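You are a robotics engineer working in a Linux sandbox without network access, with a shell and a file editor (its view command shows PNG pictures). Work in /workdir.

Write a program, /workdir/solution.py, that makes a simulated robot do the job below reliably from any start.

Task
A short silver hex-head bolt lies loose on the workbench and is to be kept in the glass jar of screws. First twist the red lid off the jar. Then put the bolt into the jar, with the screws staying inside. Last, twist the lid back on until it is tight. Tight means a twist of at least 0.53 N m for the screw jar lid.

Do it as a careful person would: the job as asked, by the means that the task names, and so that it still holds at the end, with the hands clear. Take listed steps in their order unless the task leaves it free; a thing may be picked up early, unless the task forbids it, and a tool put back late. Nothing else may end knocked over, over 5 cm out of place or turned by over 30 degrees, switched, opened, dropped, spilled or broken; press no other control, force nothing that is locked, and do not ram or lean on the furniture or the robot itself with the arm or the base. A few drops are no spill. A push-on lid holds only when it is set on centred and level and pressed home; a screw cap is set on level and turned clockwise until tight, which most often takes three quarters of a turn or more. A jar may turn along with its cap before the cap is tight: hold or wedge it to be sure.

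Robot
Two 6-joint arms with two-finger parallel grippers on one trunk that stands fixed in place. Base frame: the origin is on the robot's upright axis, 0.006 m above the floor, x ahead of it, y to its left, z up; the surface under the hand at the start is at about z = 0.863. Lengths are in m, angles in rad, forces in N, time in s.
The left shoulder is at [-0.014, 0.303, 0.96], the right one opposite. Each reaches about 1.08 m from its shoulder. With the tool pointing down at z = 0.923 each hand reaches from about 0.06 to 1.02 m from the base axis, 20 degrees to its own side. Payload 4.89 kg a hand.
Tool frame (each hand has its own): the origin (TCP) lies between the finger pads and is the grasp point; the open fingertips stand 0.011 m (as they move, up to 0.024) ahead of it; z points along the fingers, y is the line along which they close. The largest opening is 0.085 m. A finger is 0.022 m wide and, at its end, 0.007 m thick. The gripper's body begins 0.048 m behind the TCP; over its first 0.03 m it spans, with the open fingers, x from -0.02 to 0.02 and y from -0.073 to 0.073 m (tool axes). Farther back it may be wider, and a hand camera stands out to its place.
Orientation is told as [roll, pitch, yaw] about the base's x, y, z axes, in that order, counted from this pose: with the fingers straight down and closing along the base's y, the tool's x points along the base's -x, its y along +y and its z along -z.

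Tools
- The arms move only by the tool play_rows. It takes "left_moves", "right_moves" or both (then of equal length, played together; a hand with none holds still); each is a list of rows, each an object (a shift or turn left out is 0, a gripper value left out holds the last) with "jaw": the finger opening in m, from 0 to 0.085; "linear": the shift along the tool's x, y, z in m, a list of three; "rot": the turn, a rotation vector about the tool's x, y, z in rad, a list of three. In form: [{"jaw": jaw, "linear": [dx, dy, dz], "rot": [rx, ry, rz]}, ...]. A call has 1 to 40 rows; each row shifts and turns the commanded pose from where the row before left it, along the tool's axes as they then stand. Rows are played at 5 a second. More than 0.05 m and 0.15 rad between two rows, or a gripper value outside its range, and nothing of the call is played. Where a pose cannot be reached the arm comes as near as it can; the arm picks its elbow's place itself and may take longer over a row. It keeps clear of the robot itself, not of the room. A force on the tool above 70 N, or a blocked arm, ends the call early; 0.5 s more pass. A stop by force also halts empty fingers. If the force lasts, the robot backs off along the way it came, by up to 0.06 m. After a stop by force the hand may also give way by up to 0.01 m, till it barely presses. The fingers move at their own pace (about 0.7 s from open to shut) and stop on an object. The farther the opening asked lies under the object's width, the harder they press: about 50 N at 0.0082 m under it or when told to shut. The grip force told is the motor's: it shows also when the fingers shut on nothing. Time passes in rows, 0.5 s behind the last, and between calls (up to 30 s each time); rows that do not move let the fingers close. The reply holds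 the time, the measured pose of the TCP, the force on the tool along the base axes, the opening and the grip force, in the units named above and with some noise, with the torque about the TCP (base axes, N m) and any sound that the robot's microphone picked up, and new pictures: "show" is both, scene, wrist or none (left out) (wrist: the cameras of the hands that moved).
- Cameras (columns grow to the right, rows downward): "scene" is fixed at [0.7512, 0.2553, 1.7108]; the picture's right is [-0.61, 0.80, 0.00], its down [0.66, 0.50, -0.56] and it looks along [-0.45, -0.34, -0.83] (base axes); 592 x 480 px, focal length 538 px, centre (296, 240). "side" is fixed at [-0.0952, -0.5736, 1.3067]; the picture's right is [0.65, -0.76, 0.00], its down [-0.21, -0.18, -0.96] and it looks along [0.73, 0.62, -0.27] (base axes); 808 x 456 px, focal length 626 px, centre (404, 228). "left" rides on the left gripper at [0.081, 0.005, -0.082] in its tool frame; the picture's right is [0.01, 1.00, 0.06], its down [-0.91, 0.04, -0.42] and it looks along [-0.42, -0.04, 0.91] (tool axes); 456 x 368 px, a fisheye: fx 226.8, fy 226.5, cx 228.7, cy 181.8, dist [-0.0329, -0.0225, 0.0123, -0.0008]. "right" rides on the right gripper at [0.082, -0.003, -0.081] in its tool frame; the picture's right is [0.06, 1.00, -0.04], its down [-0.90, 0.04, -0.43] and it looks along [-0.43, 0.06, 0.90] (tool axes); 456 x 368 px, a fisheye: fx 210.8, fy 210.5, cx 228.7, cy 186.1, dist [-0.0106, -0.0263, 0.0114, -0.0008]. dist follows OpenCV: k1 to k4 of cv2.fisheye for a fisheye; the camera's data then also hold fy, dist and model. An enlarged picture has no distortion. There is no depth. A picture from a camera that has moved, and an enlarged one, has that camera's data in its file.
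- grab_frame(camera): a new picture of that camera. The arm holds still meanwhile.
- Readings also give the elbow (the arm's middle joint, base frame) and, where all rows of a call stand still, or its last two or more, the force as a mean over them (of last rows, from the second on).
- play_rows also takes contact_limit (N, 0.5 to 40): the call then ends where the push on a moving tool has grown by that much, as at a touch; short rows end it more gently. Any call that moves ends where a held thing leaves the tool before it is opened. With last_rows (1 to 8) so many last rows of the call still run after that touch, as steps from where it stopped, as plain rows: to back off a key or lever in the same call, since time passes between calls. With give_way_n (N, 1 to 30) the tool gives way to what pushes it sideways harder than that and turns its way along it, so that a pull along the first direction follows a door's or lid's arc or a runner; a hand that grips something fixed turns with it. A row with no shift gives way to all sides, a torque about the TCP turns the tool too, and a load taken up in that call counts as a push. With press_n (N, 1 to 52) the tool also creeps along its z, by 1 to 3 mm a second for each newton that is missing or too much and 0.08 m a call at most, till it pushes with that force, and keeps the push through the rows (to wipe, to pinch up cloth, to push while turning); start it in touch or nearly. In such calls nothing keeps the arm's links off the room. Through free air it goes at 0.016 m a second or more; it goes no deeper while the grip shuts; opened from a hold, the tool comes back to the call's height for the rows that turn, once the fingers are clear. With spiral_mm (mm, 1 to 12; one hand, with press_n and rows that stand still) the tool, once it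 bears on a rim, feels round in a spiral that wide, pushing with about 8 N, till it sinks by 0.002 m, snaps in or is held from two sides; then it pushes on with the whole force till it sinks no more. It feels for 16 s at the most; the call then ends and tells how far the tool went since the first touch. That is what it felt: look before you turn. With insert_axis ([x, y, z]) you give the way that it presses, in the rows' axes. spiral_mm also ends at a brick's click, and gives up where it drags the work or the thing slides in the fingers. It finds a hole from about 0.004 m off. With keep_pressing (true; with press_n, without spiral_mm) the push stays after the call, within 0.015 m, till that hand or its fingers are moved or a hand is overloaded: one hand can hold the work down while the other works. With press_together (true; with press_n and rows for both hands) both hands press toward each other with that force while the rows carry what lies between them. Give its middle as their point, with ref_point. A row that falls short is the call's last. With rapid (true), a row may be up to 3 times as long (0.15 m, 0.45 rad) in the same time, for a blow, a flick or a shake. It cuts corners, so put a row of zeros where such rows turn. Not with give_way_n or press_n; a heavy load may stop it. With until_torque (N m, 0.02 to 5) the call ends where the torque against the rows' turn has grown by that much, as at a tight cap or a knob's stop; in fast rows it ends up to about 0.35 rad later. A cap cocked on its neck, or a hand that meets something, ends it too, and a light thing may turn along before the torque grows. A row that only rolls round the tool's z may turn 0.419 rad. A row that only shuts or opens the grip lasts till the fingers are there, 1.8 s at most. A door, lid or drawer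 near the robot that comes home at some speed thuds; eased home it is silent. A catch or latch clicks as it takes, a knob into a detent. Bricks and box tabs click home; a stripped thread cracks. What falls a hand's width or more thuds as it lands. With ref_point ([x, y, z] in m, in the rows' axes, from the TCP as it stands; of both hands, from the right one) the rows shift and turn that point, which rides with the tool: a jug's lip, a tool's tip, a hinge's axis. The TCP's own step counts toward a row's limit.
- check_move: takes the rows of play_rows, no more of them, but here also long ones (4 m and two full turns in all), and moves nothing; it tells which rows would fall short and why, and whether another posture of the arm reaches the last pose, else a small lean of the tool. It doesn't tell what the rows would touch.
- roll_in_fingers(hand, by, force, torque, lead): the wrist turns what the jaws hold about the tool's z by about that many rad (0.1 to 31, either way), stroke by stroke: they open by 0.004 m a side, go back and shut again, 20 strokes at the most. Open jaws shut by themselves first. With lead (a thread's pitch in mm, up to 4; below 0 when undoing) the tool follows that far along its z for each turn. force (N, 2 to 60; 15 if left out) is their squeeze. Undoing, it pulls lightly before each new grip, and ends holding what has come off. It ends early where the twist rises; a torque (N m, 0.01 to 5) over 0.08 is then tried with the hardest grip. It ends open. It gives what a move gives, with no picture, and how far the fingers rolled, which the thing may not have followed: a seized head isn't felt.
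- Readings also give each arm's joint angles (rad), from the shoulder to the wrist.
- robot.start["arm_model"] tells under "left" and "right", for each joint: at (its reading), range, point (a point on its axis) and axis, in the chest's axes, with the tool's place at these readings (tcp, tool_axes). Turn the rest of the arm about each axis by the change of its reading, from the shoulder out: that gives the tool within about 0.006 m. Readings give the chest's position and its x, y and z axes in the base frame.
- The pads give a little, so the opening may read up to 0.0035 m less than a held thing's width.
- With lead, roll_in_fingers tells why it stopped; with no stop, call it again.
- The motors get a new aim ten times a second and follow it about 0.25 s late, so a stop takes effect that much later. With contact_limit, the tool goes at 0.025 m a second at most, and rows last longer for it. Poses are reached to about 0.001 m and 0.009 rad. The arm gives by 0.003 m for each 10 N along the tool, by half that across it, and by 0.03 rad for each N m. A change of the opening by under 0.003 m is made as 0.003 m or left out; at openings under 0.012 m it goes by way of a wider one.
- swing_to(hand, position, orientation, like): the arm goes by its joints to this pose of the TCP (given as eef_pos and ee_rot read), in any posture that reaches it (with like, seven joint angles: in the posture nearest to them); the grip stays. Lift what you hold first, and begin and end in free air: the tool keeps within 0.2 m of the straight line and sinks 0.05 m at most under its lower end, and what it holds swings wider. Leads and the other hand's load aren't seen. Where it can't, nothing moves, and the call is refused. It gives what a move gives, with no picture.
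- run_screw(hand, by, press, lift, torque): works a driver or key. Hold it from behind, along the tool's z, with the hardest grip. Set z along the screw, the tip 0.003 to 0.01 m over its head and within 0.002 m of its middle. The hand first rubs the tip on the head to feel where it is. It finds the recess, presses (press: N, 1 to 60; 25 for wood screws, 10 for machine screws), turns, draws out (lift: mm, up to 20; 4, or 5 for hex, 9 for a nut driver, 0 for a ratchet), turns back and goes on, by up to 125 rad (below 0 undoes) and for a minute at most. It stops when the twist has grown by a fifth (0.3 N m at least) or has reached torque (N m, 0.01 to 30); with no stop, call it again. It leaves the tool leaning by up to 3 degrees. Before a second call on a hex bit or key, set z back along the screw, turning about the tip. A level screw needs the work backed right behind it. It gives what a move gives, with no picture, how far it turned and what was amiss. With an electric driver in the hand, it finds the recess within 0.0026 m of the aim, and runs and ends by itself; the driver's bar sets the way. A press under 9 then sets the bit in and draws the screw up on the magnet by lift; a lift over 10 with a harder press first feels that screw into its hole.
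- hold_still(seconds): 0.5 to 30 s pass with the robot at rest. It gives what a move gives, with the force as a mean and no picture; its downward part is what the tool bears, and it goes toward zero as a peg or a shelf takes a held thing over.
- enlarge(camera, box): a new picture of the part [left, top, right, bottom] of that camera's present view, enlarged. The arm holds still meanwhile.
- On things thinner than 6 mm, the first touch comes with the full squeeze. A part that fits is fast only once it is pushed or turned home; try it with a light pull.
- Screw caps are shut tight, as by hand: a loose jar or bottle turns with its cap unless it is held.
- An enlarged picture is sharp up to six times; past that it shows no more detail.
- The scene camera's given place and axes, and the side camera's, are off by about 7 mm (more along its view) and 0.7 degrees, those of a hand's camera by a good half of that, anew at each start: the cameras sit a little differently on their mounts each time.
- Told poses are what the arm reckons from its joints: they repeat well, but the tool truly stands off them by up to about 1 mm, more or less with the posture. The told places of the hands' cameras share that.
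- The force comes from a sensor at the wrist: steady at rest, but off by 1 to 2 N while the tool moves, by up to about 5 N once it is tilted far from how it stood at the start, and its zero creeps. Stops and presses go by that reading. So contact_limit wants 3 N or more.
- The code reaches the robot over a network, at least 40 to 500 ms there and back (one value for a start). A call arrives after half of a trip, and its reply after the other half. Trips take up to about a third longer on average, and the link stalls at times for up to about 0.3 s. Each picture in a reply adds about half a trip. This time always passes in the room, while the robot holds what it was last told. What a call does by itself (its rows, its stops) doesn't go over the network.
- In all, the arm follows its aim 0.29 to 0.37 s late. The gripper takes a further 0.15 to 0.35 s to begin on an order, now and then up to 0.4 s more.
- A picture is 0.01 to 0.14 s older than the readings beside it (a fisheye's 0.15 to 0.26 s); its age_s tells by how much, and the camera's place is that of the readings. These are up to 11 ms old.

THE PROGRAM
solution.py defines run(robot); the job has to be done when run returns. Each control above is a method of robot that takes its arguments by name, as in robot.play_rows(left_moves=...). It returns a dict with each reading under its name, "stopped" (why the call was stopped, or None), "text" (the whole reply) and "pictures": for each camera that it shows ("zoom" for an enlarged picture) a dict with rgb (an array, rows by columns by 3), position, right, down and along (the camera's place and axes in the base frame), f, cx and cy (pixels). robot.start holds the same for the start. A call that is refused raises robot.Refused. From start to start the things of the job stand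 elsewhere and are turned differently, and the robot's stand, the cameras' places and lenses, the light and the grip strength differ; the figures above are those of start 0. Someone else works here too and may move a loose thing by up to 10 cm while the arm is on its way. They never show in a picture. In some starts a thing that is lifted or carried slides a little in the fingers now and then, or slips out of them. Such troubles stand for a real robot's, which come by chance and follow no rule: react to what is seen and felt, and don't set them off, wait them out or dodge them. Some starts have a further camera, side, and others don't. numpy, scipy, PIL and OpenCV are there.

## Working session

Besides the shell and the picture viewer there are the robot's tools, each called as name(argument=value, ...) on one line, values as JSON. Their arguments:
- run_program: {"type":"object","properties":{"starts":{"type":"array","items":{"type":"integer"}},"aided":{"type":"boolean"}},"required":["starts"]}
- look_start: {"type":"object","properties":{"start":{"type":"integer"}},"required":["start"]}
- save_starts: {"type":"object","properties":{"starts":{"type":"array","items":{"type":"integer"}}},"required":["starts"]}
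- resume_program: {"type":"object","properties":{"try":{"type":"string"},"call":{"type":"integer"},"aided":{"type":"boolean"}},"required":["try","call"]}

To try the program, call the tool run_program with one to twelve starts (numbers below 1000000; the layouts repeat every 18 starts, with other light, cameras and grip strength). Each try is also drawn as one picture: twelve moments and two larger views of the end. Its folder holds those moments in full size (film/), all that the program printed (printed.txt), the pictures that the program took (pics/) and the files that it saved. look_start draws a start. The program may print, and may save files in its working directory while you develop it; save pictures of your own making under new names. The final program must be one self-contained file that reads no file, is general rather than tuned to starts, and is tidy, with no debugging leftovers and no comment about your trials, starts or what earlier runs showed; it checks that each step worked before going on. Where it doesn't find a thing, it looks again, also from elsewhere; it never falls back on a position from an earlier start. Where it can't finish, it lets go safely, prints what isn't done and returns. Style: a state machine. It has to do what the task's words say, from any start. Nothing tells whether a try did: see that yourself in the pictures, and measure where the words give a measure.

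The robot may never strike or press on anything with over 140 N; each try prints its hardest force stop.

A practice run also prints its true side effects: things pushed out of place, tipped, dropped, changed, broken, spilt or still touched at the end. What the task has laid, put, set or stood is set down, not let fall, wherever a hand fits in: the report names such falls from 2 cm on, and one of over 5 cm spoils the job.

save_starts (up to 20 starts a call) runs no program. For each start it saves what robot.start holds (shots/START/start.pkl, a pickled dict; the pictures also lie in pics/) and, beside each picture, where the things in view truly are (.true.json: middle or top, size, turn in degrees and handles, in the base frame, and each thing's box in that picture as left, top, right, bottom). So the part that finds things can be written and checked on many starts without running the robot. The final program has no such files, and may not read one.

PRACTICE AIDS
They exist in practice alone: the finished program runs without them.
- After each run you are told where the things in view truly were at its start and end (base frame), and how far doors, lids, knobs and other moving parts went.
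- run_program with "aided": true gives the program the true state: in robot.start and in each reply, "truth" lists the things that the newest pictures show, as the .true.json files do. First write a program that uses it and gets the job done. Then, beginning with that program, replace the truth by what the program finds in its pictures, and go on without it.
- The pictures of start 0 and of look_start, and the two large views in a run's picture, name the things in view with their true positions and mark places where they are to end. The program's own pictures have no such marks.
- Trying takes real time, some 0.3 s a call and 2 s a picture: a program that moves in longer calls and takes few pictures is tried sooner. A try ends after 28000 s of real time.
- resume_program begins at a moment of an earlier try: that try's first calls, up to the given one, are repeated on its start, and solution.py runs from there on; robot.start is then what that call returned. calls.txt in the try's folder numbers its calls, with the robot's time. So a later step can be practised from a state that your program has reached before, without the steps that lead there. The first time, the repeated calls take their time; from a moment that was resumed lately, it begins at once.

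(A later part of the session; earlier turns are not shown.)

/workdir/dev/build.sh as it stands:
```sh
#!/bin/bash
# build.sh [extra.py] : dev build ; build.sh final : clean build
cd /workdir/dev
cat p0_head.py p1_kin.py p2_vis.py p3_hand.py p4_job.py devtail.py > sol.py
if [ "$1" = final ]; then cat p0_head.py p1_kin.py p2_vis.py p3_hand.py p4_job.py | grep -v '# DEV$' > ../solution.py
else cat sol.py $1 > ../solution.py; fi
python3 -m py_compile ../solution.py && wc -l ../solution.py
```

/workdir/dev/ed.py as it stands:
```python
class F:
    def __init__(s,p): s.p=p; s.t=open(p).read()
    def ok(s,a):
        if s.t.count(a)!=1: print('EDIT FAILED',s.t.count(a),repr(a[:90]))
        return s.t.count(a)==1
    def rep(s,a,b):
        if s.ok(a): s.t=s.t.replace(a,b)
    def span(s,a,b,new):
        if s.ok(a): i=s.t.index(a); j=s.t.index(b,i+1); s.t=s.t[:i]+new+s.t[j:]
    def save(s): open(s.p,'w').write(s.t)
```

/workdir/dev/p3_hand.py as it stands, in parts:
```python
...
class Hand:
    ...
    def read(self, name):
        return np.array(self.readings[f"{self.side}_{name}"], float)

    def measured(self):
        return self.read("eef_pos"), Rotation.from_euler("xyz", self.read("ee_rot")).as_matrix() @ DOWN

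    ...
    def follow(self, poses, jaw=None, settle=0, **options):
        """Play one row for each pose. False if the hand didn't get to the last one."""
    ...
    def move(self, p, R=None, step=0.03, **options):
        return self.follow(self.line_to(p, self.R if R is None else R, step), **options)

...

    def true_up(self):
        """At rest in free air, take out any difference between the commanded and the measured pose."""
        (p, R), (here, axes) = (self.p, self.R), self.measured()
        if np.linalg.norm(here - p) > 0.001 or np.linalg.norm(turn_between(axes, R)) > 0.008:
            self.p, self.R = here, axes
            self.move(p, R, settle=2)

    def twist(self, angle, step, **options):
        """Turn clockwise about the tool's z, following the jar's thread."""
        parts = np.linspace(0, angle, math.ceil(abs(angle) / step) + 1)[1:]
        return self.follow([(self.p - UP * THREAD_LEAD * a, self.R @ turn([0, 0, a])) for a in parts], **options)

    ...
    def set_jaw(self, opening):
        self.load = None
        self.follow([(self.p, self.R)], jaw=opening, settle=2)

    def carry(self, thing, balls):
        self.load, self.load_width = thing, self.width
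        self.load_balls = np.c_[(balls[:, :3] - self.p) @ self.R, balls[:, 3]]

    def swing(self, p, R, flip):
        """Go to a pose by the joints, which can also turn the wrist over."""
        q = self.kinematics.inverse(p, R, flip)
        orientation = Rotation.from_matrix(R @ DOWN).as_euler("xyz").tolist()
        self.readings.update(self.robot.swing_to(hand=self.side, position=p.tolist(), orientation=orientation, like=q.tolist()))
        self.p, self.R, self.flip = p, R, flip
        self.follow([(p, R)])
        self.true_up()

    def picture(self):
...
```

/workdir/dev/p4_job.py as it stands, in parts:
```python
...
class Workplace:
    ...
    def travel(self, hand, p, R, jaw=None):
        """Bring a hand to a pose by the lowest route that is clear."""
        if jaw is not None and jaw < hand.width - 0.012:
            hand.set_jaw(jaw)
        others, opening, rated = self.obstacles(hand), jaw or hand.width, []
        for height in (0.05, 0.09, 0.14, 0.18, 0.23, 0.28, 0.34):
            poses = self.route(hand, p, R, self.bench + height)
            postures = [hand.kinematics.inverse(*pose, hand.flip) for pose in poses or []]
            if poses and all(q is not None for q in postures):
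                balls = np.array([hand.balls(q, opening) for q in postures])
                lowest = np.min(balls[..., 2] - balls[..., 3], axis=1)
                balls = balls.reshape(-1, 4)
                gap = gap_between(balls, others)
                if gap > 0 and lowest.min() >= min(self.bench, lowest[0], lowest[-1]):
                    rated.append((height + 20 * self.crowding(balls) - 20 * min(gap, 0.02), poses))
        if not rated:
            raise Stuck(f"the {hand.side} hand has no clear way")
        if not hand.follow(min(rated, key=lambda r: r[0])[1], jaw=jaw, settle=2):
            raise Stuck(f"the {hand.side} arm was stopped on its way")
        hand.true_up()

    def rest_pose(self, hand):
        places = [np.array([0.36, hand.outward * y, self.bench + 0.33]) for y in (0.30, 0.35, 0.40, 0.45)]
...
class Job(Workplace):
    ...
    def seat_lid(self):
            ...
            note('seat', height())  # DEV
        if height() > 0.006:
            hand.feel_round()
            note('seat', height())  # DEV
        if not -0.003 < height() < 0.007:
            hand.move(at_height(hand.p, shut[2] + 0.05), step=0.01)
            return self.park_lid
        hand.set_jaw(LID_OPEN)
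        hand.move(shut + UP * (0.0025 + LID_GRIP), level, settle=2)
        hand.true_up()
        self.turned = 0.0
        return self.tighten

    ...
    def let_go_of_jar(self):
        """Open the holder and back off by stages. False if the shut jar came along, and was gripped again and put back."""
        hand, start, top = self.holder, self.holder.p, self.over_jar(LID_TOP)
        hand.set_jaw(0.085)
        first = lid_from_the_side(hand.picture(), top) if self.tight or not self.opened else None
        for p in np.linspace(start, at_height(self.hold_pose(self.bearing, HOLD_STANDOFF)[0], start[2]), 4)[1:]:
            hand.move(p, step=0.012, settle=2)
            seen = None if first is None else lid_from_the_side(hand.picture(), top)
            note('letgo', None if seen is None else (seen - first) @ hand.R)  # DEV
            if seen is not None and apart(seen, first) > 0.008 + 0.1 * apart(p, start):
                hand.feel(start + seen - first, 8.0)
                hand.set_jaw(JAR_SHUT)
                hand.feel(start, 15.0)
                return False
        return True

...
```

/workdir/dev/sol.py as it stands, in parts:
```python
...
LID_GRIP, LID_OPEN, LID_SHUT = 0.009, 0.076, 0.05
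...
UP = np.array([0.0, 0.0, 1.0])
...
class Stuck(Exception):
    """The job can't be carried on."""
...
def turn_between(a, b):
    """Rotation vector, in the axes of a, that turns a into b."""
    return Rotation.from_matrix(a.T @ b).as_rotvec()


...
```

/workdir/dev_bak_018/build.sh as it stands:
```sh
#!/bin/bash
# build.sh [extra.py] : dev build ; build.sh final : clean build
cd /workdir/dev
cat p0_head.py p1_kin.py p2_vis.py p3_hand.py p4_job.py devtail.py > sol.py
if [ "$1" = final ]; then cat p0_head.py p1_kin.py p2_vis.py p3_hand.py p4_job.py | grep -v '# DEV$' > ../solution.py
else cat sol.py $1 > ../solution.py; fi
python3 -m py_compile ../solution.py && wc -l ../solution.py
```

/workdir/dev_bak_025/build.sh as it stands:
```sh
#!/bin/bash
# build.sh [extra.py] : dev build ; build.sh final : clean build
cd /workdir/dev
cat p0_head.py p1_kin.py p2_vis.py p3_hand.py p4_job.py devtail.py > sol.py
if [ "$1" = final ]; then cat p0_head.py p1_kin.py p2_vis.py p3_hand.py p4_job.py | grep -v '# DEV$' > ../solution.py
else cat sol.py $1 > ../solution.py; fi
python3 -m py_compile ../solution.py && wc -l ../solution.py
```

```bash
cd /workdir; S='s/stopped in row ([0-9]+) \([a-z]+ hand\): the (torque|force)[^j]*/\2\1 /; s/bolt\[[^ ]* [^ ]* [^ ]*//; s/, /,/g; s/([^0-9])0\./\1./g'; sed -n '/STATE seat_lid/,/STATE finish/p' runs/025_start109/log.txt | sed -E "$S" | cut -c1-620; grep -n "^ *109\|^ *110\|^ *108" runs/025_start109/calls.txt | cut -c1-300
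```

```text
STATE seat_lid  #90 t=197.5  jar[.42,-.247,.925]y35t0   lid[.474,-.142,.909]y94t0
  .91 200.7 l n11 [.4202,-.2468,1.0285] q6 2.817 w.0605 g76.0 f[-.2,-.5,.7] tz-.01   jar[.42,-.247,.925]y35t0   lid[.42,-.247,1.012]y114t0
inhand [-.0008 -.0001  .0114  .0048] .8611
slid [ .0004  .0002 -.0001 -.0001]
  .94 203.1 l n3 [.42,-.2458,1.0124] q6 2.817 w.0605 g75.5 f[-.1,-1.0,.6] tz.0   jar[.42,-.247,.925]y35t0   lid[.42,-.246,.996]y114t0
  .95 207.6 l n21 [.42,-.2464,.9901] q6 2.817 w.0605 g76.3 f[.3,-1.2,.0] tz-.03 force19 jar[.42,-.247,.925]y35t0   lid[.42,-.247,.973]y114t0
seat .0031
  .96 209.6 l n3 [.42,-.2464,.9901] q6 2.817 w.0763 g.1 f[-.6,-1.0,-.3] tz-.03   jar[.42,-.247,.925]y35t0   lid[.42,-.247,.973]y114t0
  .97 211.1 l n3 [.42,-.2464,.99] q6 2.817 w.0763 g.0 f[-.7,-1.4,.0] tz-.02   jar[.42,-.247,.925]y35t0   lid[.42,-.247,.973]y114t0
STATE tighten  #97 t=211.1  jar[.42,-.247,.925]y35t0   lid[.42,-.247,.973]y114t0
  .98 213.4 l n3 [.4203,-.2465,.9891] q6 2.817 w.0605 g78.4 f[-.3,-.4,1.2] tz-.01   jar[.42,-.247,.925]y35t0   lid[.42,-.247,.973]y114t0
  .99 214.7 l n1 [.4203,-.2465,.9891] q6 2.817 w.0605 g78.2 f[.2,-.4,2.9] tz-.01   jar[.42,-.247,.925]y35t0   lid[.42,-.247,.973]y114t0
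  .100 223.6 l n40 [.4204,-.2464,.9884] q6 1.627 w.0605 g78.0 f[.3,-.4,.2] tz.01   jar[.42,-.247,.925]y35t0   lid[.42,-.247,.972]y46t0
  .101 233.5 l n40 [.4205,-.2465,.9879] q6 .436 w.0605 g78.4 f[-.7,-1.2,.1] tz.02   jar[.42,-.247,.925]y35t0   lid[.42,-.247,.972]y-22t0
  .102 243.4 l n40 [.4207,-.2466,.9877] q6 -.757 w.0605 g78.2 f[-.3,-.7,-1.9] tz.0   jar[.42,-.247,.926]y35t0   lid[.421,-.247,.972]y-91t0
  .103 253.4 l n40 [.4208,-.247,.9875] q6 -1.909 w.0605 g78.0 f[-.4,-.5,.2] tz.04 torque40 jar[.421,-.247,.926]y35t0   lid[.421,-.247,.971]y-157t0
  .104 255.9 l n3 [.4209,-.2471,.9869] q6 -1.918 w.0605 g78.0 f[.1,-1.7,1.4] tz.15   jar[.421,-.247,.926]y34t0   lid[.421,-.248,.971]y-157t0
  .105 257.4 l n3 [.421,-.2472,.9868] q6 -1.923 w.0605 g78.0 f[-.4,-.9,2.3] tz.42   jar[.421,-.248,.926]y34t0   lid[.421,-.248,.971]y-157t0
  .106 259.1 l n3 [.4207,-.2469,.9868] q6 -1.93 w.0605 g78.2 f[.3,-3.6,2.0] tz.62   jar[.421,-.247,.926]y34t0   lid[.421,-.247,.971]y-158t0
  .107 260.7 l n3 [.4209,-.2472,.9868] q6 -1.939 w.0605 g78.5 f[-.7,-1.9,2.0] tz.82   jar[.421,-.248,.926]y33t0   lid[.421,-.248,.971]y-158t0
  .108 262.2 l n3 [.4206,-.247,.9869] q6 -1.948 w.0605 g78.2 f[-.1,-3.3,2.8] tz1.08   jar[.421,-.248,.926]y33t0   lid[.421,-.248,.971]y-159t0
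twist 1.1000 6 4.7650 [.   .17 .44 .64 .84 1.1 ]
  .109 264.8 l n3 [.4209,-.247,.9872] q6 -1.93 w.0763 g.1 f[-.5,-.7,-.1] tz-.02   jar[.421,-.247,.926]y35t0   lid[.421,-.247,.971]y-156t0
  !EXTRA #109 {'left hand out of reach,approached as far as the arm can': "row 1 (row 1: the arm can't take that pose from this posture; short by .0 m and .052 rad)"} None
  .110 266.4 l n3 [.4207,-.2468,1.0257] q6 -1.93 w.0763 g.1 f[-.5,-1.0,-.4] tz-.03   jar[.421,-.247,.926]y35t0   lid[.421,-.247,.971]y-156t0
STATE finish  #110 t=266.4  jar[.421,-.247,.926]y35t0   lid[.421,-.247,.971]y-156t0
108:108 262.2 s play_rows
109:109 264.8 s play_rows
110:110 266.4 s play_rows
```

```bash
cd /workdir; cat > solution.py <<'E'
import numpy as np
def run(robot):
    def jar(r):
        return [(t['centre'], t['yaw'], t['tilt']) for t in r.get('truth') or [] if t['name']=='screw jar']
    r=robot.grab_frame(camera='right'); print(jar(r), robot.start['right_force'], robot.start['right_ft_torque'], robot.start['right_gripper_width'])
    w=robot.start['right_gripper_width']
    for j in (w-0.004,w-0.0005,w+0.003,w+0.006,w+0.009,w+0.012,0.085):
        r=robot.play_rows(right_moves=[{'jaw':j},{},{}])
        print(round(j,4), r['right_gripper_width'], r['right_grasp_force'], r['right_force'], jar(r))
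    for k in range(3):
        r=robot.play_rows(right_moves=[{'linear':[0,0,-0.012]}]*2+[{}])
        print(r['right_force'], jar(r))
E
```

```text
(no output)
```

resume_program(try="025_start110", call=112, aided=true)

```text
start 110: the program ran to its end; ended at 266 s after 11 calls; force stops 0; side effects: none; picture: runs/026_start110/film.png
truly, at the start (base frame, m): screw jar middle [0.501, 0.032, 0.92], turned 70.0 degrees; short hex bolt middle [0.677, 0.156, 0.88], turned 160.0 degrees; screw jar lid middle [0.501, 0.032, 0.965], turned 70.0 degrees; steel nail middle [0.788, 0.405, 0.934], slid to 0.0 (shut 0.0, open 0.021); copper nail middle [0.781, 0.474, 0.934], slid to 0.0 (shut 0.0, open 0.021); nailing block middle [0.784, 0.439, 0.896], turned 96.0 degrees
truly, at the end (base frame, m): screw jar middle [0.502, 0.032, 0.92], turned 70.0 degrees; short hex bolt middle [0.498, 0.039, 0.909], turned 142.0 degrees; screw jar lid middle [0.502, 0.032, 0.965], turned 118.0 degrees; joiner bench bit drawer middle [0.679, 0.024, 0.685], slid to 0.0 (shut 0.0, open 0.336); beech block middle [0.806, 0.039, 0.891], turned 10.0 degrees; oak block middle [0.815, -0.05, 0.891], turned 8.0 degrees; pine block middle [0.825, -0.14, 0.891], turned 0.0 degrees; cork sanding block middle [0.795, -0.243, 0.887], turned 16.0 degrees
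truly, parts that move: steel nail slides from 0 (shut) to 21 (open) mm: 0 at the start, 0 to 0 on the way, 0 at the end; copper nail slides from 0 (shut) to 21 (open) mm: 0 at the start, 0 to 0 on the way, 0 at the end; joiner bench bit drawer slides from 0 (shut) to 336 (open) mm: 0 at the start, 0 to 0 on the way, 0 at the end; joiner bench marking drawer slides from 0 (shut) to 336 (open) mm: 0 at the start, 0 to 0 on the way, 0 at the end; walnut peg slides from 0 (shut) to 21 (open) mm: 0 at the start, 0 to 0 on the way, 0 at the end
[([0.501, 0.032, 0.921], 69.0, 0)] [-1.6, -0.6, 2.3] [-0.16, 0.28, -0.25] 0.0695
0.0655 0.0695 30.4 [-1.8, 0.6, 1.9] [([0.501, 0.032, 0.921], 69.0, 0)]
0.069 0.0695 0.4 [-1.5, 0.6, 1.9] [([0.502, 0.032, 0.92], 70.0, 0)]
0.0725 0.0728 0.1 [-1.6, 0.6, 1.2] [([0.502, 0.032, 0.92], 70.0, 0)]
0.0755 0.0756 0.1 [-1.6, 0.6, 1.5] [([0.502, 0.032, 0.92], 70.0, 0)]
0.0785 0.0788 0.1 [-1.6, 0.6, 1.4] [([0.502, 0.032, 0.92], 70.0, 0)]
0.0815 0.0815 0.0 [-1.9, 0.7, 1.5] [([0.502, 0.032, 0.92], 70.0, 0)]
0.085 0.0851 0.2 [-1.5, 0.6, 1.5] [([0.502, 0.032, 0.92], 70.0, 0)]
[-1.9, 0.9, 1.8] [([0.502, 0.032, 0.92], 70.0, 0)]
[-2.0, 1.2, 1.7] [([0.502, 0.032, 0.92], 70.0, 0)]
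[-1.7, 0.6, 1.1] [([0.502, 0.032, 0.92], 70.0, 0)]
```

resume_program(try="025_start105", call=152, aided=true)

```text
start 105: the program ran to its end; ended at 320 s after 11 calls; force stops 0; side effects: none; picture: runs/027_start105/film.png
truly, at the start (base frame, m): screw jar middle [0.502, -0.105, 0.926], turned -56.0 degrees; short hex bolt middle [0.558, -0.004, 0.885], turned 56.0 degrees; screw jar lid middle [0.502, -0.105, 0.971], turned -56.0 degrees
truly, at the end (base frame, m): screw jar middle [0.502, -0.106, 0.926], turned -56.0 degrees; short hex bolt middle [0.503, -0.097, 0.913], turned 108.0 degrees; screw jar lid middle [0.502, -0.106, 0.971], turned -6.0 degrees; joiner bench bit drawer middle [0.678, -0.071, 0.691], slid to 0.0 (shut 0.0, open 0.336); beech block middle [0.805, -0.171, 0.897], turned 4.0 degrees; oak block middle [0.805, -0.261, 0.897], turned 1.0 degrees; pine block middle [0.804, -0.351, 0.897], turned -6.0 degrees
truly, parts that move: steel nail slides from 0 (shut) to 21 (open) mm: 0 at the start, 0 to 0 on the way, 0 at the end; joiner bench bit drawer slides from 0 (shut) to 336 (open) mm: 0 at the start, 0 to 0 on the way, 0 at the end; copper nail slides from 0 (shut) to 21 (open) mm: 0 at the start, 0 to 0 on the way, 0 at the end; joiner bench marking drawer slides from 0 (shut) to 336 (open) mm: 0 at the start, 0 to 0 on the way, 0 at the end; walnut peg slides from 0 (shut) to 21 (open) mm: 0 at the start, 0 to 0 on the way, 0 at the end
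[([0.503, -0.106, 0.926], -56.0, 0)] [-0.3, 0.0, -0.1] [0.03, -0.11, -0.05] 0.0692
0.0652 0.0692 40.0 [-0.3, -0.1, 0.1] [([0.502, -0.106, 0.926], -56.0, 0)]
0.0687 0.0692 2.9 [0.3, 0.6, 0.1] [([0.502, -0.106, 0.926], -56.0, 0)]
0.0722 0.0724 0.0 [0.2, 0.5, -0.1] [([0.502, -0.106, 0.926], -56.0, 0)]
0.0752 0.0752 0.0 [0.0, 0.3, -0.2] [([0.502, -0.106, 0.926], -56.0, 0)]
0.0782 0.0784 0.0 [-0.1, 0.2, 0.0] [([0.502, -0.106, 0.926], -56.0, 0)]
0.0812 0.0812 0.0 [-0.1, 0.4, 0.0] [([0.502, -0.106, 0.926], -56.0, 0)]
0.085 0.0853 0.0 [-0.1, 0.3, -0.2] [([0.502, -0.106, 0.926], -56.0, 0)]
[0.6, 0.4, 0.2] [([0.502, -0.106, 0.926], -56.0, 0)]
[0.0, -0.1, 0.1] [([0.502, -0.106, 0.926], -56.0, 0)]
[-0.4, -0.3, 0.4] [([0.502, -0.106, 0.926], -56.0, 0)]
```

```bash
cd /workdir; sed -i 's/for j in (w-0.004.*/for j in (0.085,):/' solution.py; grep -n "for j" solution.py
```

```text
7:    for j in (0.085,):
```

resume_program(try="025_start110", call=112, aided=true)

```text
start 110: the program ran to its end; ended at 257 s after 5 calls; force stops 0; side effects: none; picture: runs/028_start110/film.png
truly, at the start (base frame, m): screw jar middle [0.501, 0.032, 0.92], turned 70.0 degrees; short hex bolt middle [0.677, 0.156, 0.88], turned 160.0 degrees; screw jar lid middle [0.501, 0.032, 0.965], turned 70.0 degrees; steel nail middle [0.788, 0.405, 0.934], slid to 0.0 (shut 0.0, open 0.021); copper nail middle [0.781, 0.474, 0.934], slid to 0.0 (shut 0.0, open 0.021); nailing block middle [0.784, 0.439, 0.896], turned 96.0 degrees
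truly, at the end (base frame, m): screw jar middle [0.491, 0.01, 0.92], turned 60.0 degrees; short hex bolt middle [0.488, 0.018, 0.909], turned 132.0 degrees; screw jar lid middle [0.491, 0.01, 0.965], turned 109.0 degrees; joiner bench bit drawer middle [0.679, 0.024, 0.685], slid to 0.0 (shut 0.0, open 0.336); beech block middle [0.806, 0.039, 0.891], turned 10.0 degrees; oak block middle [0.815, -0.05, 0.891], turned 8.0 degrees; pine block middle [0.825, -0.14, 0.891], turned 0.0 degrees; cork sanding block middle [0.795, -0.243, 0.887], turned 16.0 degrees
truly, parts that move: steel nail slides from 0 (shut) to 21 (open) mm: 0 at the start, 0 to 0 on the way, 0 at the end; copper nail slides from 0 (shut) to 21 (open) mm: 0 at the start, 0 to 0 on the way, 0 at the end; joiner bench bit drawer slides from 0 (shut) to 336 (open) mm: 0 at the start, 0 to 0 on the way, 0 at the end
[([0.501, 0.032, 0.921], 69.0, 0)] [-1.6, -0.6, 2.3] [-0.16, 0.28, -0.25] 0.0695
0.085 0.0847 0.1 [-1.9, 0.8, 2.1] [([0.501, 0.023, 0.92], 68.0, 0)]
[-1.9, 0.4, 1.7] [([0.494, 0.02, 0.92], 63.0, 0)]
[-1.0, 0.8, 2.2] [([0.491, 0.01, 0.92], 60.0, 0)]
[-1.9, 0.6, 2.4] [([0.491, 0.01, 0.92], 60.0, 0)]
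```

resume_program(try="025_start105", call=152, aided=true)

```text
start 105: the program ran to its end; ended at 312 s after 5 calls; force stops 0; side effects: none; picture: runs/029_start105/film.png
truly, at the start (base frame, m): screw jar middle [0.502, -0.105, 0.926], turned -56.0 degrees; short hex bolt middle [0.558, -0.004, 0.885], turned 56.0 degrees; screw jar lid middle [0.502, -0.105, 0.971], turned -56.0 degrees
truly, at the end (base frame, m): screw jar middle [0.5, -0.106, 0.926], turned -57.0 degrees; short hex bolt middle [0.5, -0.097, 0.913], turned 107.0 degrees; screw jar lid middle [0.5, -0.106, 0.971], turned -6.0 degrees; joiner bench bit drawer middle [0.678, -0.071, 0.691], slid to 0.0 (shut 0.0, open 0.336); beech block middle [0.805, -0.171, 0.897], turned 4.0 degrees; oak block middle [0.805, -0.261, 0.897], turned 1.0 degrees; pine block middle [0.804, -0.351, 0.897], turned -6.0 degrees
truly, parts that move: joiner bench bit drawer slides from 0 (shut) to 336 (open) mm: 0 at the start, 0 to 0 on the way, 0 at the end; steel nail slides from 0 (shut) to 21 (open) mm: 0 at the start, 0 to 0 on the way, 0 at the end
[([0.503, -0.106, 0.926], -56.0, 0)] [-0.3, 0.0, -0.1] [0.03, -0.11, -0.05] 0.0692
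0.085 0.0853 0.0 [0.0, 0.5, 0.1] [([0.5, -0.106, 0.926], -57.0, 0)]
[0.3, -0.3, 0.5] [([0.5, -0.106, 0.926], -57.0, 0)]
[-0.2, -0.1, -0.1] [([0.5, -0.106, 0.926], -57.0, 0)]
[0.0, 0.3, 0.5] [([0.5, -0.106, 0.926], -57.0, 0)]
```

```bash
cd /workdir/dev && cat > edit.py <<'E'
from ed import F
f=F('p3_hand.py')
f.span('''    def true_up(self):''','''    def twist(''','''    def drifted(self):
        """If the measured pose differs from the commanded one, go on from the measured one."""
        here, axes = self.measured()
        off = np.linalg.norm(here - self.p) > 0.001 or np.linalg.norm(turn_between(axes, self.R)) > 0.008
        if off:
            self.p, self.R = here, axes
        return off

    def true_up(self, p, R):
        """At rest in free air near a pose, take out what is still missing."""
        self.p, self.R = p, R
        if self.drifted():
            self.move(p, R, settle=2)

''')
f.rep('''        self.follow([(p, R)])
        self.true_up()
''','''        self.follow([(p, R)])
        self.true_up(p, R)
''')
f.rep('''    def carry(self, thing, balls):''','''    def ease_open(self):
        """Take the squeeze off by degrees, so that what was held stays where it stands, and open wide."""
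        if self.read("grasp_force") > 10:
            for opening in self.width + np.array([-0.004, -0.0005, 0.003, 0.006]):
                self.set_jaw(min(opening, 0.085))
        self.set_jaw(0.085)

    def carry(self, thing, balls):''')
f.save()
f=F('p4_job.py')
f.rep('''            hand.set_jaw(jaw)
        others, opening, rated''','''            hand.set_jaw(jaw)
        hand.drifted()
        others, opening, rated''')
f.rep('''        if not hand.follow(min(rated, key=lambda r: r[0])[1], jaw=jaw, settle=2):
            raise Stuck(f"the {hand.side} arm was stopped on its way")
        hand.true_up()
''','''        hand.follow(min(rated, key=lambda r: r[0])[1], jaw=jaw, settle=2)
        if hand.readings["stopped"] or np.linalg.norm(hand.p - p) > 0.04:
            raise Stuck(f"the {hand.side} arm was stopped on its way")
        hand.true_up(p, R)
''')
f.rep('''        hand.move(shut + UP * (0.0025 + LID_GRIP), level, settle=2)
        hand.true_up()
''','''        hand.move(shut + UP * (0.0025 + LID_GRIP), level, settle=2)
        hand.true_up(hand.p, level)
''')
f.rep('''        hand.set_jaw(0.085)
        first = lid_from''','''        hand.ease_open()
        first = lid_from''')
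f.rep('''                hand.set_jaw(0.085)
                raise Stuck("the jar keeps''','''                hand.ease_open()
                raise Stuck("the jar keeps''')
f.save()
E
python3 edit.py; grep -n "true_up\|drifted" p*.py; sed -i 's/drifted/catch_up/' p3_hand.py p4_job.py; ./build.sh
```

```text
p3_hand.py:109:    def drifted(self):
p3_hand.py:117:    def true_up(self, p, R):
p3_hand.py:120:        if self.drifted():
p3_hand.py:156:        self.true_up(p, R)
p4_job.py:85:        hand.drifted()
p4_job.py:102:        hand.true_up(p, R)
p4_job.py:688:        hand.true_up(hand.p, level)
1531 ../solution.py
```

```bash
cd /workdir/dev && sed -i 's/"""If the measured pose differs from the commanded one, go on from the measured one."""/"""Go on from the measured pose if it differs from the commanded one; True if it did."""/' p3_hand.py && ./build.sh
```

```text
1531 ../solution.py
```

run_program(starts=[112,113,114,115,116,117,118,119,120,121,122,123], aided=true)

```text
start 112: the program ran to its end; ended at 288 s after 155 calls; force stops 0; side effects: none; picture: runs/030_start112/film.png
truly, at the start (base frame, m): screw jar middle [0.486, -0.072, 0.916], turned -137.0 degrees; short hex bolt middle [0.624, 0.118, 0.875], turned 141.0 degrees; screw jar lid middle [0.486, -0.072, 0.961], turned -137.0 degrees; cordless screwdriver bit middle [0.729, -0.412, 1.032], turned to -0.0 degrees (shut 0.0, open 360.0); pine block middle [0.651, -0.238, 0.887], turned -7.0 degrees; oak block middle [0.654, -0.148, 0.887], turned 0.0 degrees; cork sanding block middle [0.608, -0.336, 0.883], turned 8.0 degrees; beech block middle [0.658, -0.058, 0.887], turned 2.0 degrees; steel nail middle [0.69, 0.306, 0.93], slid to 0.0 (shut 0.0, open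 0.021); copper nail middle [0.692, 0.376, 0.93], slid to 0.0 (shut 0.0, open 0.021); joiner mallet middle [0.806, 0.029, 0.895], turned 173.0 degrees; nailing block middle [0.691, 0.341, 0.892], turned 88.0 degrees
truly, at the end (base frame, m): screw jar middle [0.484, -0.072, 0.916], turned -142.0 degrees; short hex bolt middle [0.477, -0.067, 0.902], turned 117.0 degrees; screw jar lid middle [0.484, -0.072, 0.961], turned -102.0 degrees; oak block middle [0.654, -0.148, 0.887], turned 0.0 degrees; beech block middle [0.658, -0.058, 0.887], turned 2.0 degrees; pine block middle [0.651, -0.238, 0.887], turned -7.0 degrees; cork sanding block middle [0.608, -0.336, 0.883], turned 8.0 degrees; joiner mallet middle [0.806, 0.029, 0.895], turned 173.0 degrees; steel nail middle [0.69, 0.306, 0.93], slid to 0.0 (shut 0.0, open 0.021); copper nail middle [0.692, 0.376, 0.93], slid to 0.0 (shut 0.0, open 0.021)
truly, parts that move: cordless screwdriver bit turns from 0 (shut) to 360 (open) degrees: -0 at the start, -0 to -0 on the way, -0 at the end; steel nail slides from 0 (shut) to 21 (open) mm: 0 at the start, 0 to 0 on the way, 0 at the end; copper nail slides from 0 (shut) to 21 (open) mm: 0 at the start, 0 to 0 on the way, 0 at the end; joiner bench bit drawer slides from 0 (shut) to 336 (open) mm: 0 at the start, 0 to 0 on the way, 0 at the end; joiner bench marking drawer slides from 0 (shut) to 336 (open) mm: 0 at the start, 0 to 0 on the way, 0 at the end; walnut peg slides from 0 (shut) to 21 (open) mm: 0 at the start, 0 to 0 on the way, 0 at the end
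Done: the bolt is in the jar and the lid is tight.

start 113: the program ran to its end; ended at 353 s after 155 calls; force stops 0; side effects: none; picture: runs/030_start113/film.png
truly, at the start (base frame, m): screw jar middle [0.529, 0.017, 0.917], turned -99.0 degrees; short hex bolt middle [0.534, 0.183, 0.876], turned -110.0 degrees; screw jar lid middle [0.529, 0.017, 0.962], turned -99.0 degrees
truly, at the end (base frame, m): screw jar middle [0.516, 0.011, 0.917], turned -94.0 degrees; short hex bolt middle [0.525, 0.01, 0.897], turned -52.0 degrees; screw jar lid middle [0.516, 0.011, 0.962], turned -44.0 degrees; beech block middle [0.801, -0.159, 0.888], turned 3.0 degrees
truly, parts that move: steel nail slides from 0 (shut) to 21 (open) mm: 0 at the start, 0 to 0 on the way, 0 at the end; joiner bench bit drawer slides from 0 (shut) to 336 (open) mm: 0 at the start, 0 to 0 on the way, 0 at the end; copper nail slides from 0 (shut) to 21 (open) mm: 0 at the start, 0 to 0 on the way, 0 at the end; joiner bench marking drawer slides from 0 (shut) to 336 (open) mm: 0 at the start, 0 to 0 on the way, 0 at the end; walnut peg slides from 0 (shut) to 21 (open) mm: 0 at the start, 0 to 0 on the way, 0 at the end
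Done: the bolt is in the jar and the lid is tight.

start 114: the program ran to its end; ended at 330 s after 137 calls; force stops 0; side effects: none; picture: runs/030_start114/film.png
truly, at the start (base frame, m): screw jar middle [0.587, 0.004, 0.925], turned 162.0 degrees; short hex bolt middle [0.617, 0.187, 0.884], turned 169.0 degrees; screw jar lid middle [0.587, 0.004, 0.97], turned 162.0 degrees; oak block middle [0.654, -0.216, 0.896], turned -2.0 degrees; pine block middle [0.647, -0.306, 0.896], turned -10.0 degrees; steel nail middle [0.716, 0.295, 0.938], slid to 0.0 (shut 0.0, open 0.021); beech block middle [0.684, -0.127, 0.896], turned -10.0 degrees; nailing block middle [0.689, 0.318, 0.901], turned 140.0 degrees; cork sanding block middle [0.6, -0.403, 0.892], turned 6.0 degrees; cordless screwdriver bit middle [0.719, -0.483, 1.041], turned to -0.0 degrees (shut 0.0, open 360.0); joiner mallet middle [0.751, -0.036, 0.991], turned -9.0 degrees; panel pins box middle [0.934, -0.264, 1.251], turned -90.0 degrees; washers box middle [0.939, -0.152, 1.251], turned -95.0 degrees; cross-pein hammer middle [0.828, 0.097, 0.888], turned 179.0 degrees; wood screws box middle [0.927, -0.382, 1.251], turned -100.0 degrees
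truly, at the end (base frame, m): screw jar middle [0.587, 0.003, 0.925], turned 161.0 degrees; short hex bolt middle [0.585, 0.011, 0.912], turned 115.0 degrees; screw jar lid middle [0.587, 0.003, 0.97], turned 10.0 degrees; beech block middle [0.684, -0.127, 0.896], turned -10.0 degrees; joiner mallet middle [0.751, -0.036, 0.991], turned -9.0 degrees; oak block middle [0.654, -0.216, 0.896], turned -2.0 degrees; cross-pein hammer middle [0.828, 0.097, 0.888], turned 179.0 degrees; pine block middle [0.647, -0.306, 0.896], turned -10.0 degrees; copper nail middle [0.662, 0.34, 0.938], slid to 0.0 (shut 0.0, open 0.021); steel nail middle [0.716, 0.295, 0.938], slid to 0.0 (shut 0.0, open 0.021); nailing block middle [0.689, 0.318, 0.901], turned 140.0 degrees
truly, parts that move: steel nail slides from 0 (shut) to 21 (open) mm: 0 at the start, 0 to 0 on the way, 0 at the end; cordless screwdriver bit turns from 0 (shut) to 360 (open) degrees: -0 at the start, -0 to -0 on the way, -0 at the end; small wedge drawer slides from 0 (shut) to 115 (open) mm: 0 at the start, 0 to 0 on the way, 0 at the end; walnut peg slides from 0 (shut) to 21 (open) mm: 0 at the start, 0 to 0 on the way, 0 at the end; small knob drawer slides from 0 (shut) to 115 (open) mm: 0 at the start, 0 to 0 on the way, 0 at the end; copper nail slides from 0 (shut) to 21 (open) mm: 0 at the start, 0 to 0 on the way, 0 at the end; joiner bench marking drawer slides from 0 (shut) to 336 (open) mm: 0 at the start, 0 to 0 on the way, 0 at the end
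Done: the bolt is in the jar and the lid is tight.

start 115: the program ran to its end; ended at 325 s after 148 calls; force stops 0; side effects: none; picture: runs/030_start115/film.png
truly, at the start (base frame, m): screw jar middle [0.613, 0.095, 0.922], turned 22.0 degrees; short hex bolt middle [0.642, 0.176, 0.881], turned 143.0 degrees; screw jar lid middle [0.613, 0.095, 0.967], turned 22.0 degrees; copper nail middle [0.79, 0.334, 0.936], slid to 0.0 (shut 0.0, open 0.021); steel nail middle [0.798, 0.265, 0.936], slid to 0.0 (shut 0.0, open 0.021)
truly, at the end (base frame, m): screw jar middle [0.613, 0.096, 0.922], turned 20.0 degrees; short hex bolt middle [0.608, 0.102, 0.91], turned 141.0 degrees; screw jar lid middle [0.613, 0.096, 0.967], turned 71.0 degrees; steel nail middle [0.798, 0.265, 0.936], slid to 0.0 (shut 0.0, open 0.021); beech block middle [0.815, -0.101, 0.893], turned 10.0 degrees; joiner mallet middle [0.89, 0.004, 0.988], turned 1.0 degrees; nailing block middle [0.794, 0.299, 0.898], turned 96.0 degrees; copper nail middle [0.79, 0.334, 0.936], slid to 0.0 (shut 0.0, open 0.021); cross-pein hammer middle [0.942, 0.148, 0.885], turned -171.0 degrees; oak block middle [0.824, -0.19, 0.893], turned 7.0 degrees
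truly, parts that move: copper nail slides from 0 (shut) to 21 (open) mm: 0 at the start, 0 to 0 on the way, 0 at the end; steel nail slides from 0 (shut) to 21 (open) mm: 0 at the start, 0 to 0 on the way, 0 at the end; joiner bench bit drawer slides from 0 (shut) to 336 (open) mm: 0 at the start, 0 to 0 on the way, 0 at the end; small wedge drawer slides from 0 (shut) to 115 (open) mm: 0 at the start, 0 to 0 on the way, 0 at the end; small jig knob drawer slides from 0 (shut) to 115 (open) mm: 0 at the start, 0 to 0 on the way, 0 at the end; walnut peg slides from 0 (shut) to 21 (open) mm: 0 at the start, 0 to 0 on the way, 0 at the end; zinc hinge screw slides from 0 (shut) to 16 (open) mm: 0 at the start, 0 to 0 on the way, 0 at the end; zinc hinge screw head turns from 0 (shut) to 2880 (open) degrees: 0 at the start, 0 to 0 on the way, 0 at the end
Done: the bolt is in the jar and the lid is tight.

start 116: the program ran to its end; ended at 351 s after 150 calls; force stops 0; side effects: none; picture: runs/030_start116/film.png
truly, at the start (base frame, m): screw jar middle [0.399, -0.143, 0.918], turned 90.0 degrees; short hex bolt middle [0.488, -0.045, 0.877], turned 70.0 degrees; cordless screwdriver bit middle [0.684, -0.433, 1.034], turned to -0.0 degrees (shut 0.0, open 360.0); screw jar lid middle [0.399, -0.143, 0.963], turned 90.0 degrees; cork sanding block middle [0.562, -0.359, 0.885], turned 9.0 degrees; pine block middle [0.592, -0.257, 0.889], turned 4.0 degrees; oak block middle [0.588, -0.168, 0.889], turned 2.0 degrees; wooden smoothing plane middle [0.617, -0.56, 0.924], turned 94.0 degrees; beech block middle [0.61, -0.08, 0.889], turned 2.0 degrees
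truly, at the end (base frame, m): screw jar middle [0.398, -0.145, 0.918], turned 81.0 degrees; short hex bolt middle [0.398, -0.137, 0.905], turned 74.0 degrees; screw jar lid middle [0.398, -0.145, 0.963], turned 140.0 degrees; oak block middle [0.588, -0.168, 0.889], turned 2.0 degrees; pine block middle [0.592, -0.257, 0.889], turned 4.0 degrees; beech block middle [0.61, -0.08, 0.889], turned 2.0 degrees; cork sanding block middle [0.562, -0.359, 0.885], turned 9.0 degrees; nailing block middle [0.64, 0.319, 0.894], turned 89.0 degrees
truly, parts that move: cordless screwdriver bit turns from 0 (shut) to 360 (open) degrees: -0 at the start, -0 to -0 on the way, -0 at the end; steel nail slides from 0 (shut) to 21 (open) mm: 0 at the start, 0 to 0 on the way, 0 at the end; copper nail slides from 0 (shut) to 21 (open) mm: 0 at the start, 0 to 0 on the way, 0 at the end; joiner bench bit drawer slides from 0 (shut) to 336 (open) mm: 0 at the start, 0 to 0 on the way, 0 at the end; joiner bench marking drawer slides from 0 (shut) to 336 (open) mm: 0 at the start, 0 to 0 on the way, 0 at the end
Done: the bolt is in the jar and the lid is tight.

start 117: the program ran to its end; ended at 354 s after 153 calls; force stops 0; side effects: none; picture: runs/030_start117/film.png
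truly, at the start (base frame, m): screw jar middle [0.595, -0.142, 0.91], turned 152.0 degrees; short hex bolt middle [0.415, 0.299, 0.869], turned 176.0 degrees; screw jar lid middle [0.595, -0.142, 0.955], turned 152.0 degrees; nailing block middle [0.69, 0.417, 0.886], turned 96.0 degrees; joiner mallet middle [0.847, 0.123, 0.889], turned -179.0 degrees; beech block middle [0.713, 0.017, 0.881], turned 10.0 degrees; cross-pein hammer middle [0.839, 0.267, 0.873], turned -171.0 degrees
truly, at the end (base frame, m): screw jar middle [0.596, -0.143, 0.91], turned 152.0 degrees; short hex bolt middle [0.593, -0.135, 0.891], turned 108.0 degrees; screw jar lid middle [0.596, -0.143, 0.955], turned -168.0 degrees; pine block middle [0.732, -0.162, 0.881], turned 1.0 degrees; cork sanding block middle [0.703, -0.265, 0.877], turned 16.0 degrees; oak block middle [0.711, -0.07, 0.881], turned 9.0 degrees; beech block middle [0.713, 0.017, 0.881], turned 10.0 degrees; cordless screwdriver bit middle [0.833, -0.323, 1.026], turned to -0.0 degrees (shut 0.0, open 360.0); wooden smoothing plane middle [0.784, -0.458, 0.916], turned 101.0 degrees; joiner mallet middle [0.847, 0.123, 0.889], turned -179.0 degrees
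truly, parts that move: cordless screwdriver bit turns from 0 (shut) to 360 (open) degrees: -0 at the start, -0 to -0 on the way, -0 at the end; cordless screwdriver trigger slides from 0 (shut) to 8 (open) mm: -0 at the start, -0 to -0 on the way, -0 at the end; steel nail slides from 0 (shut) to 21 (open) mm: 0 at the start, 0 to 0 on the way, 0 at the end; copper nail slides from 0 (shut) to 21 (open) mm: 0 at the start, 0 to 0 on the way, 0 at the end
Done: the bolt is in the jar and the lid is tight.

start 118: the program ran to its end; ended at 297 s after 126 calls; force stops 0; side effects: none; picture: runs/030_start118/film.png
truly, at the start (base frame, m): screw jar middle [0.456, -0.045, 0.926], turned 46.0 degrees; short hex bolt middle [0.597, 0.288, 0.885], turned 163.0 degrees; screw jar lid middle [0.456, -0.045, 0.971], turned 46.0 degrees; steel nail middle [0.785, 0.333, 0.94], slid to 0.0 (shut 0.0, open 0.021); copper nail middle [0.789, 0.403, 0.94], slid to 0.0 (shut 0.0, open 0.021); nailing block middle [0.787, 0.368, 0.902], turned 87.0 degrees; joiner mallet middle [0.834, 0.061, 0.992], turned -8.0 degrees; pine block middle [0.733, -0.21, 0.897], turned -9.0 degrees; cork sanding block middle [0.687, -0.307, 0.893], turned 7.0 degrees; oak block middle [0.738, -0.12, 0.897], turned -2.0 degrees; cross-pein hammer middle [0.909, 0.195, 0.889], turned 180.0 degrees; zinc hinge screw head middle [0.796, 0.513, 0.936], turned to 0.0 degrees (shut 0.0, open 2880.0)
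truly, at the end (base frame, m): screw jar middle [0.456, -0.046, 0.926], turned 45.0 degrees; short hex bolt middle [0.451, -0.039, 0.912], turned 146.0 degrees; screw jar lid middle [0.456, -0.046, 0.971], turned 81.0 degrees; oak block middle [0.738, -0.12, 0.897], turned -2.0 degrees; pine block middle [0.733, -0.21, 0.897], turned -9.0 degrees; cork sanding block middle [0.687, -0.307, 0.893], turned 7.0 degrees
truly, parts that move: steel nail slides from 0 (shut) to 21 (open) mm: 0 at the start, 0 to 0 on the way, 0 at the end; copper nail slides from 0 (shut) to 21 (open) mm: 0 at the start, 0 to 0 on the way, 0 at the end; zinc hinge screw head turns from 0 (shut) to 2880 (open) degrees: 0 at the start, 0 to 0 on the way, 0 at the end; cordless screwdriver bit turns from 0 (shut) to 360 (open) degrees: -0 at the start, -0 to -0 on the way, -0 at the end; joiner bench bit drawer slides from 0 (shut) to 336 (open) mm: 0 at the start, 0 to 0 on the way, 0 at the end; joiner bench fixings drawer slides from 0 (shut) to 336 (open) mm: 0 at the start, 0 to 0 on the way, 0 at the end; joiner bench marking drawer slides from 0 (shut) to 336 (open) mm: 0 at the start, 0 to 0 on the way, 0 at the end; walnut peg slides from 0 (shut) to 21 (open) mm: 0 at the start, 0 to 0 on the way, 0 at the end
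Done: the bolt is in the jar and the lid is tight.

start 119: the program ran to its end; ended at 302 s after 155 calls; force stops 0; side effects: none; picture: runs/030_start119/film.png
truly, at the start (base frame, m): screw jar middle [0.462, -0.19, 0.923], turned -172.0 degrees; short hex bolt middle [0.596, 0.393, 0.882], turned 130.0 degrees; screw jar lid middle [0.462, -0.19, 0.968], turned -172.0 degrees
truly, at the end (base frame, m): screw jar middle [0.461, -0.19, 0.923], turned -171.0 degrees; short hex bolt middle [0.553, -0.173, 0.879], turned -84.0 degrees; screw jar lid middle [0.461, -0.19, 0.968], turned 69.0 degrees; cork sanding block middle [0.709, -0.316, 0.89], turned 7.0 degrees; pine block middle [0.755, -0.219, 0.894], turned -9.0 degrees; oak block middle [0.76, -0.129, 0.894], turned -2.0 degrees
truly, parts that move: cordless screwdriver bit turns from 0 (shut) to 360 (open) degrees: -0 at the start, -0 to -0 on the way, -0 at the end; joiner bench bit drawer slides from 0 (shut) to 336 (open) mm: 0 at the start, 0 to 0 on the way, 0 at the end; joiner bench fixings drawer slides from 0 (shut) to 336 (open) mm: 0 at the start, 0 to 0 on the way, 0 at the end; joiner bench marking drawer slides from 0 (shut) to 336 (open) mm: 0 at the start, 0 to 0 on the way, 0 at the end; beech marking gauge stem slides from -40 (shut) to 40 (open) mm: 0 at the start, 0 to 0 on the way, 0 at the end; walnut peg slides from 0 (shut) to 21 (open) mm: 0 at the start, 0 to 0 on the way, 0 at the end; zinc hinge screw head turns from 0 (shut) to 2880 (open) degrees: 0 at the start, 0 to 0 on the way, 0 at the end; zinc hinge screw slides from 0 (shut) to 16 (open) mm: 0 at the start, 0 to 0 on the way, 0 at the end
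Done: the bolt is in the jar and the lid is tight.

start 120: the program ran to its end; ended at 359 s after 166 calls; force stops 0; side effects: none; picture: runs/030_start120/film.png
truly, at the start (base frame, m): screw jar middle [0.484, -0.305, 0.911], turned 177.0 degrees; short hex bolt middle [0.592, 0.24, 0.87], turned -109.0 degrees; screw jar lid middle [0.484, -0.305, 0.956], turned 177.0 degrees
truly, at the end (base frame, m): screw jar middle [0.483, -0.305, 0.911], turned 175.0 degrees; short hex bolt middle [0.476, -0.31, 0.9], turned -139.0 degrees; screw jar lid middle [0.483, -0.305, 0.956], turned -149.0 degrees; cork sanding block middle [0.676, -0.431, 0.878], turned 6.0 degrees; pine block middle [0.723, -0.334, 0.882], turned -10.0 degrees; oak block middle [0.729, -0.244, 0.882], turned -3.0 degrees; beech block middle [0.736, -0.154, 0.882], turned 0.0 degrees
truly, parts that move: cordless screwdriver bit turns from 0 (shut) to 360 (open) degrees: -0 at the start, -0 to -0 on the way, -0 at the end; steel nail slides from 0 (shut) to 21 (open) mm: 0 at the start, 0 to 0 on the way, 0 at the end; copper nail slides from 0 (shut) to 21 (open) mm: 0 at the start, 0 to 0 on the way, 0 at the end
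Done: the bolt is in the jar and the lid is tight.

start 121: the program ran to its end; ended at 207 s after 101 calls; force stops 0; side effects: none; picture: runs/030_start121/film.png
truly, at the start (base frame, m): screw jar middle [0.619, -0.341, 0.918], turned 129.0 degrees; short hex bolt middle [0.534, 0.265, 0.877], turned -81.0 degrees; screw jar lid middle [0.619, -0.341, 0.963], turned 129.0 degrees
truly, at the end (base frame, m): screw jar middle [0.546, -0.211, 0.918], turned 129.0 degrees; short hex bolt middle [0.537, -0.075, 0.877], turned -90.0 degrees
truly, parts that move: cordless screwdriver bit turns from 0 (shut) to 360 (open) degrees: -0 at the start, -0 to -0 on the way, -0 at the end; joiner bench fixings drawer slides from 0 (shut) to 336 (open) mm: 0 at the start, 0 to 0 on the way, 0 at the end; joiner bench bit drawer slides from 0 (shut) to 336 (open) mm: 0 at the start, 0 to 0 on the way, 0 at the end; steel nail slides from 0 (shut) to 21 (open) mm: 0 at the start, 0 to 0 on the way, 0 at the end; joiner bench marking drawer slides from 0 (shut) to 336 (open) mm: 0 at the start, 0 to 0 on the way, 0 at the end; walnut peg slides from 0 (shut) to 21 (open) mm: 0 at the start, 0 to 0 on the way, 0 at the end; copper nail slides from 0 (shut) to 21 (open) mm: 0 at the start, 0 to 0 on the way, 0 at the end
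Stopped because the bolt lies where the fingers can't get at it. Not done: putting the bolt in, tightening the lid.

start 122: the program ran to its end; ended at 312 s after 145 calls; force stops 0; side effects: none; picture: runs/030_start122/film.png
truly, at the start (base frame, m): screw jar middle [0.51, 0.02, 0.927], turned 69.0 degrees; short hex bolt middle [0.487, 0.269, 0.886], turned -173.0 degrees; screw jar lid middle [0.51, 0.02, 0.972], turned 69.0 degrees
truly, at the end (base frame, m): screw jar middle [0.498, 0.015, 0.927], turned 61.0 degrees; short hex bolt middle [0.493, 0.024, 0.908], turned 164.0 degrees; screw jar lid middle [0.498, 0.015, 0.972], turned 111.0 degrees; beech block middle [0.79, -0.068, 0.898], turned 7.0 degrees
truly, parts that move: joiner bench bit drawer slides from 0 (shut) to 336 (open) mm: 0 at the start, 0 to 0 on the way, 0 at the end; steel nail slides from 0 (shut) to 21 (open) mm: 0 at the start, 0 to 0 on the way, 0 at the end; copper nail slides from 0 (shut) to 21 (open) mm: 0 at the start, 0 to 0 on the way, 0 at the end; joiner bench fixings drawer slides from 0 (shut) to 336 (open) mm: 0 at the start, 0 to 0 on the way, 0 at the end; joiner bench marking drawer slides from 0 (shut) to 336 (open) mm: 0 at the start, 0 to 0 on the way, 0 at the end
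Done: the bolt is in the jar and the lid is tight.

start 123: the program ran to its end; ended at 318 s after 151 calls; force stops 0; side effects: none; picture: runs/030_start123/film.png
truly, at the start (base frame, m): screw jar middle [0.502, -0.105, 0.926], turned -56.0 degrees; short hex bolt middle [0.558, -0.004, 0.885], turned 56.0 degrees; screw jar lid middle [0.502, -0.105, 0.971], turned -56.0 degrees; steel nail middle [0.827, 0.194, 0.94], slid to 0.0 (shut 0.0, open 0.021)
truly, at the end (base frame, m): screw jar middle [0.502, -0.105, 0.926], turned -56.0 degrees; short hex bolt middle [0.496, -0.102, 0.91], turned 151.0 degrees; screw jar lid middle [0.502, -0.105, 0.971], turned -7.0 degrees; beech block middle [0.805, -0.171, 0.897], turned 4.0 degrees
truly, parts that move: steel nail slides from 0 (shut) to 21 (open) mm: 0 at the start, 0 to 0 on the way, 0 at the end; copper nail slides from 0 (shut) to 21 (open) mm: 0 at the start, 0 to 0 on the way, 0 at the end; joiner bench bit drawer slides from 0 (shut) to 336 (open) mm: 0 at the start, 0 to 0 on the way, 0 at the end; joiner bench marking drawer slides from 0 (shut) to 336 (open) mm: 0 at the start, 0 to 0 on the way, 0 at the end; walnut peg slides from 0 (shut) to 21 (open) mm: 0 at the start, 0 to 0 on the way, 0 at the end
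Done: the bolt is in the jar and the lid is tight.
```

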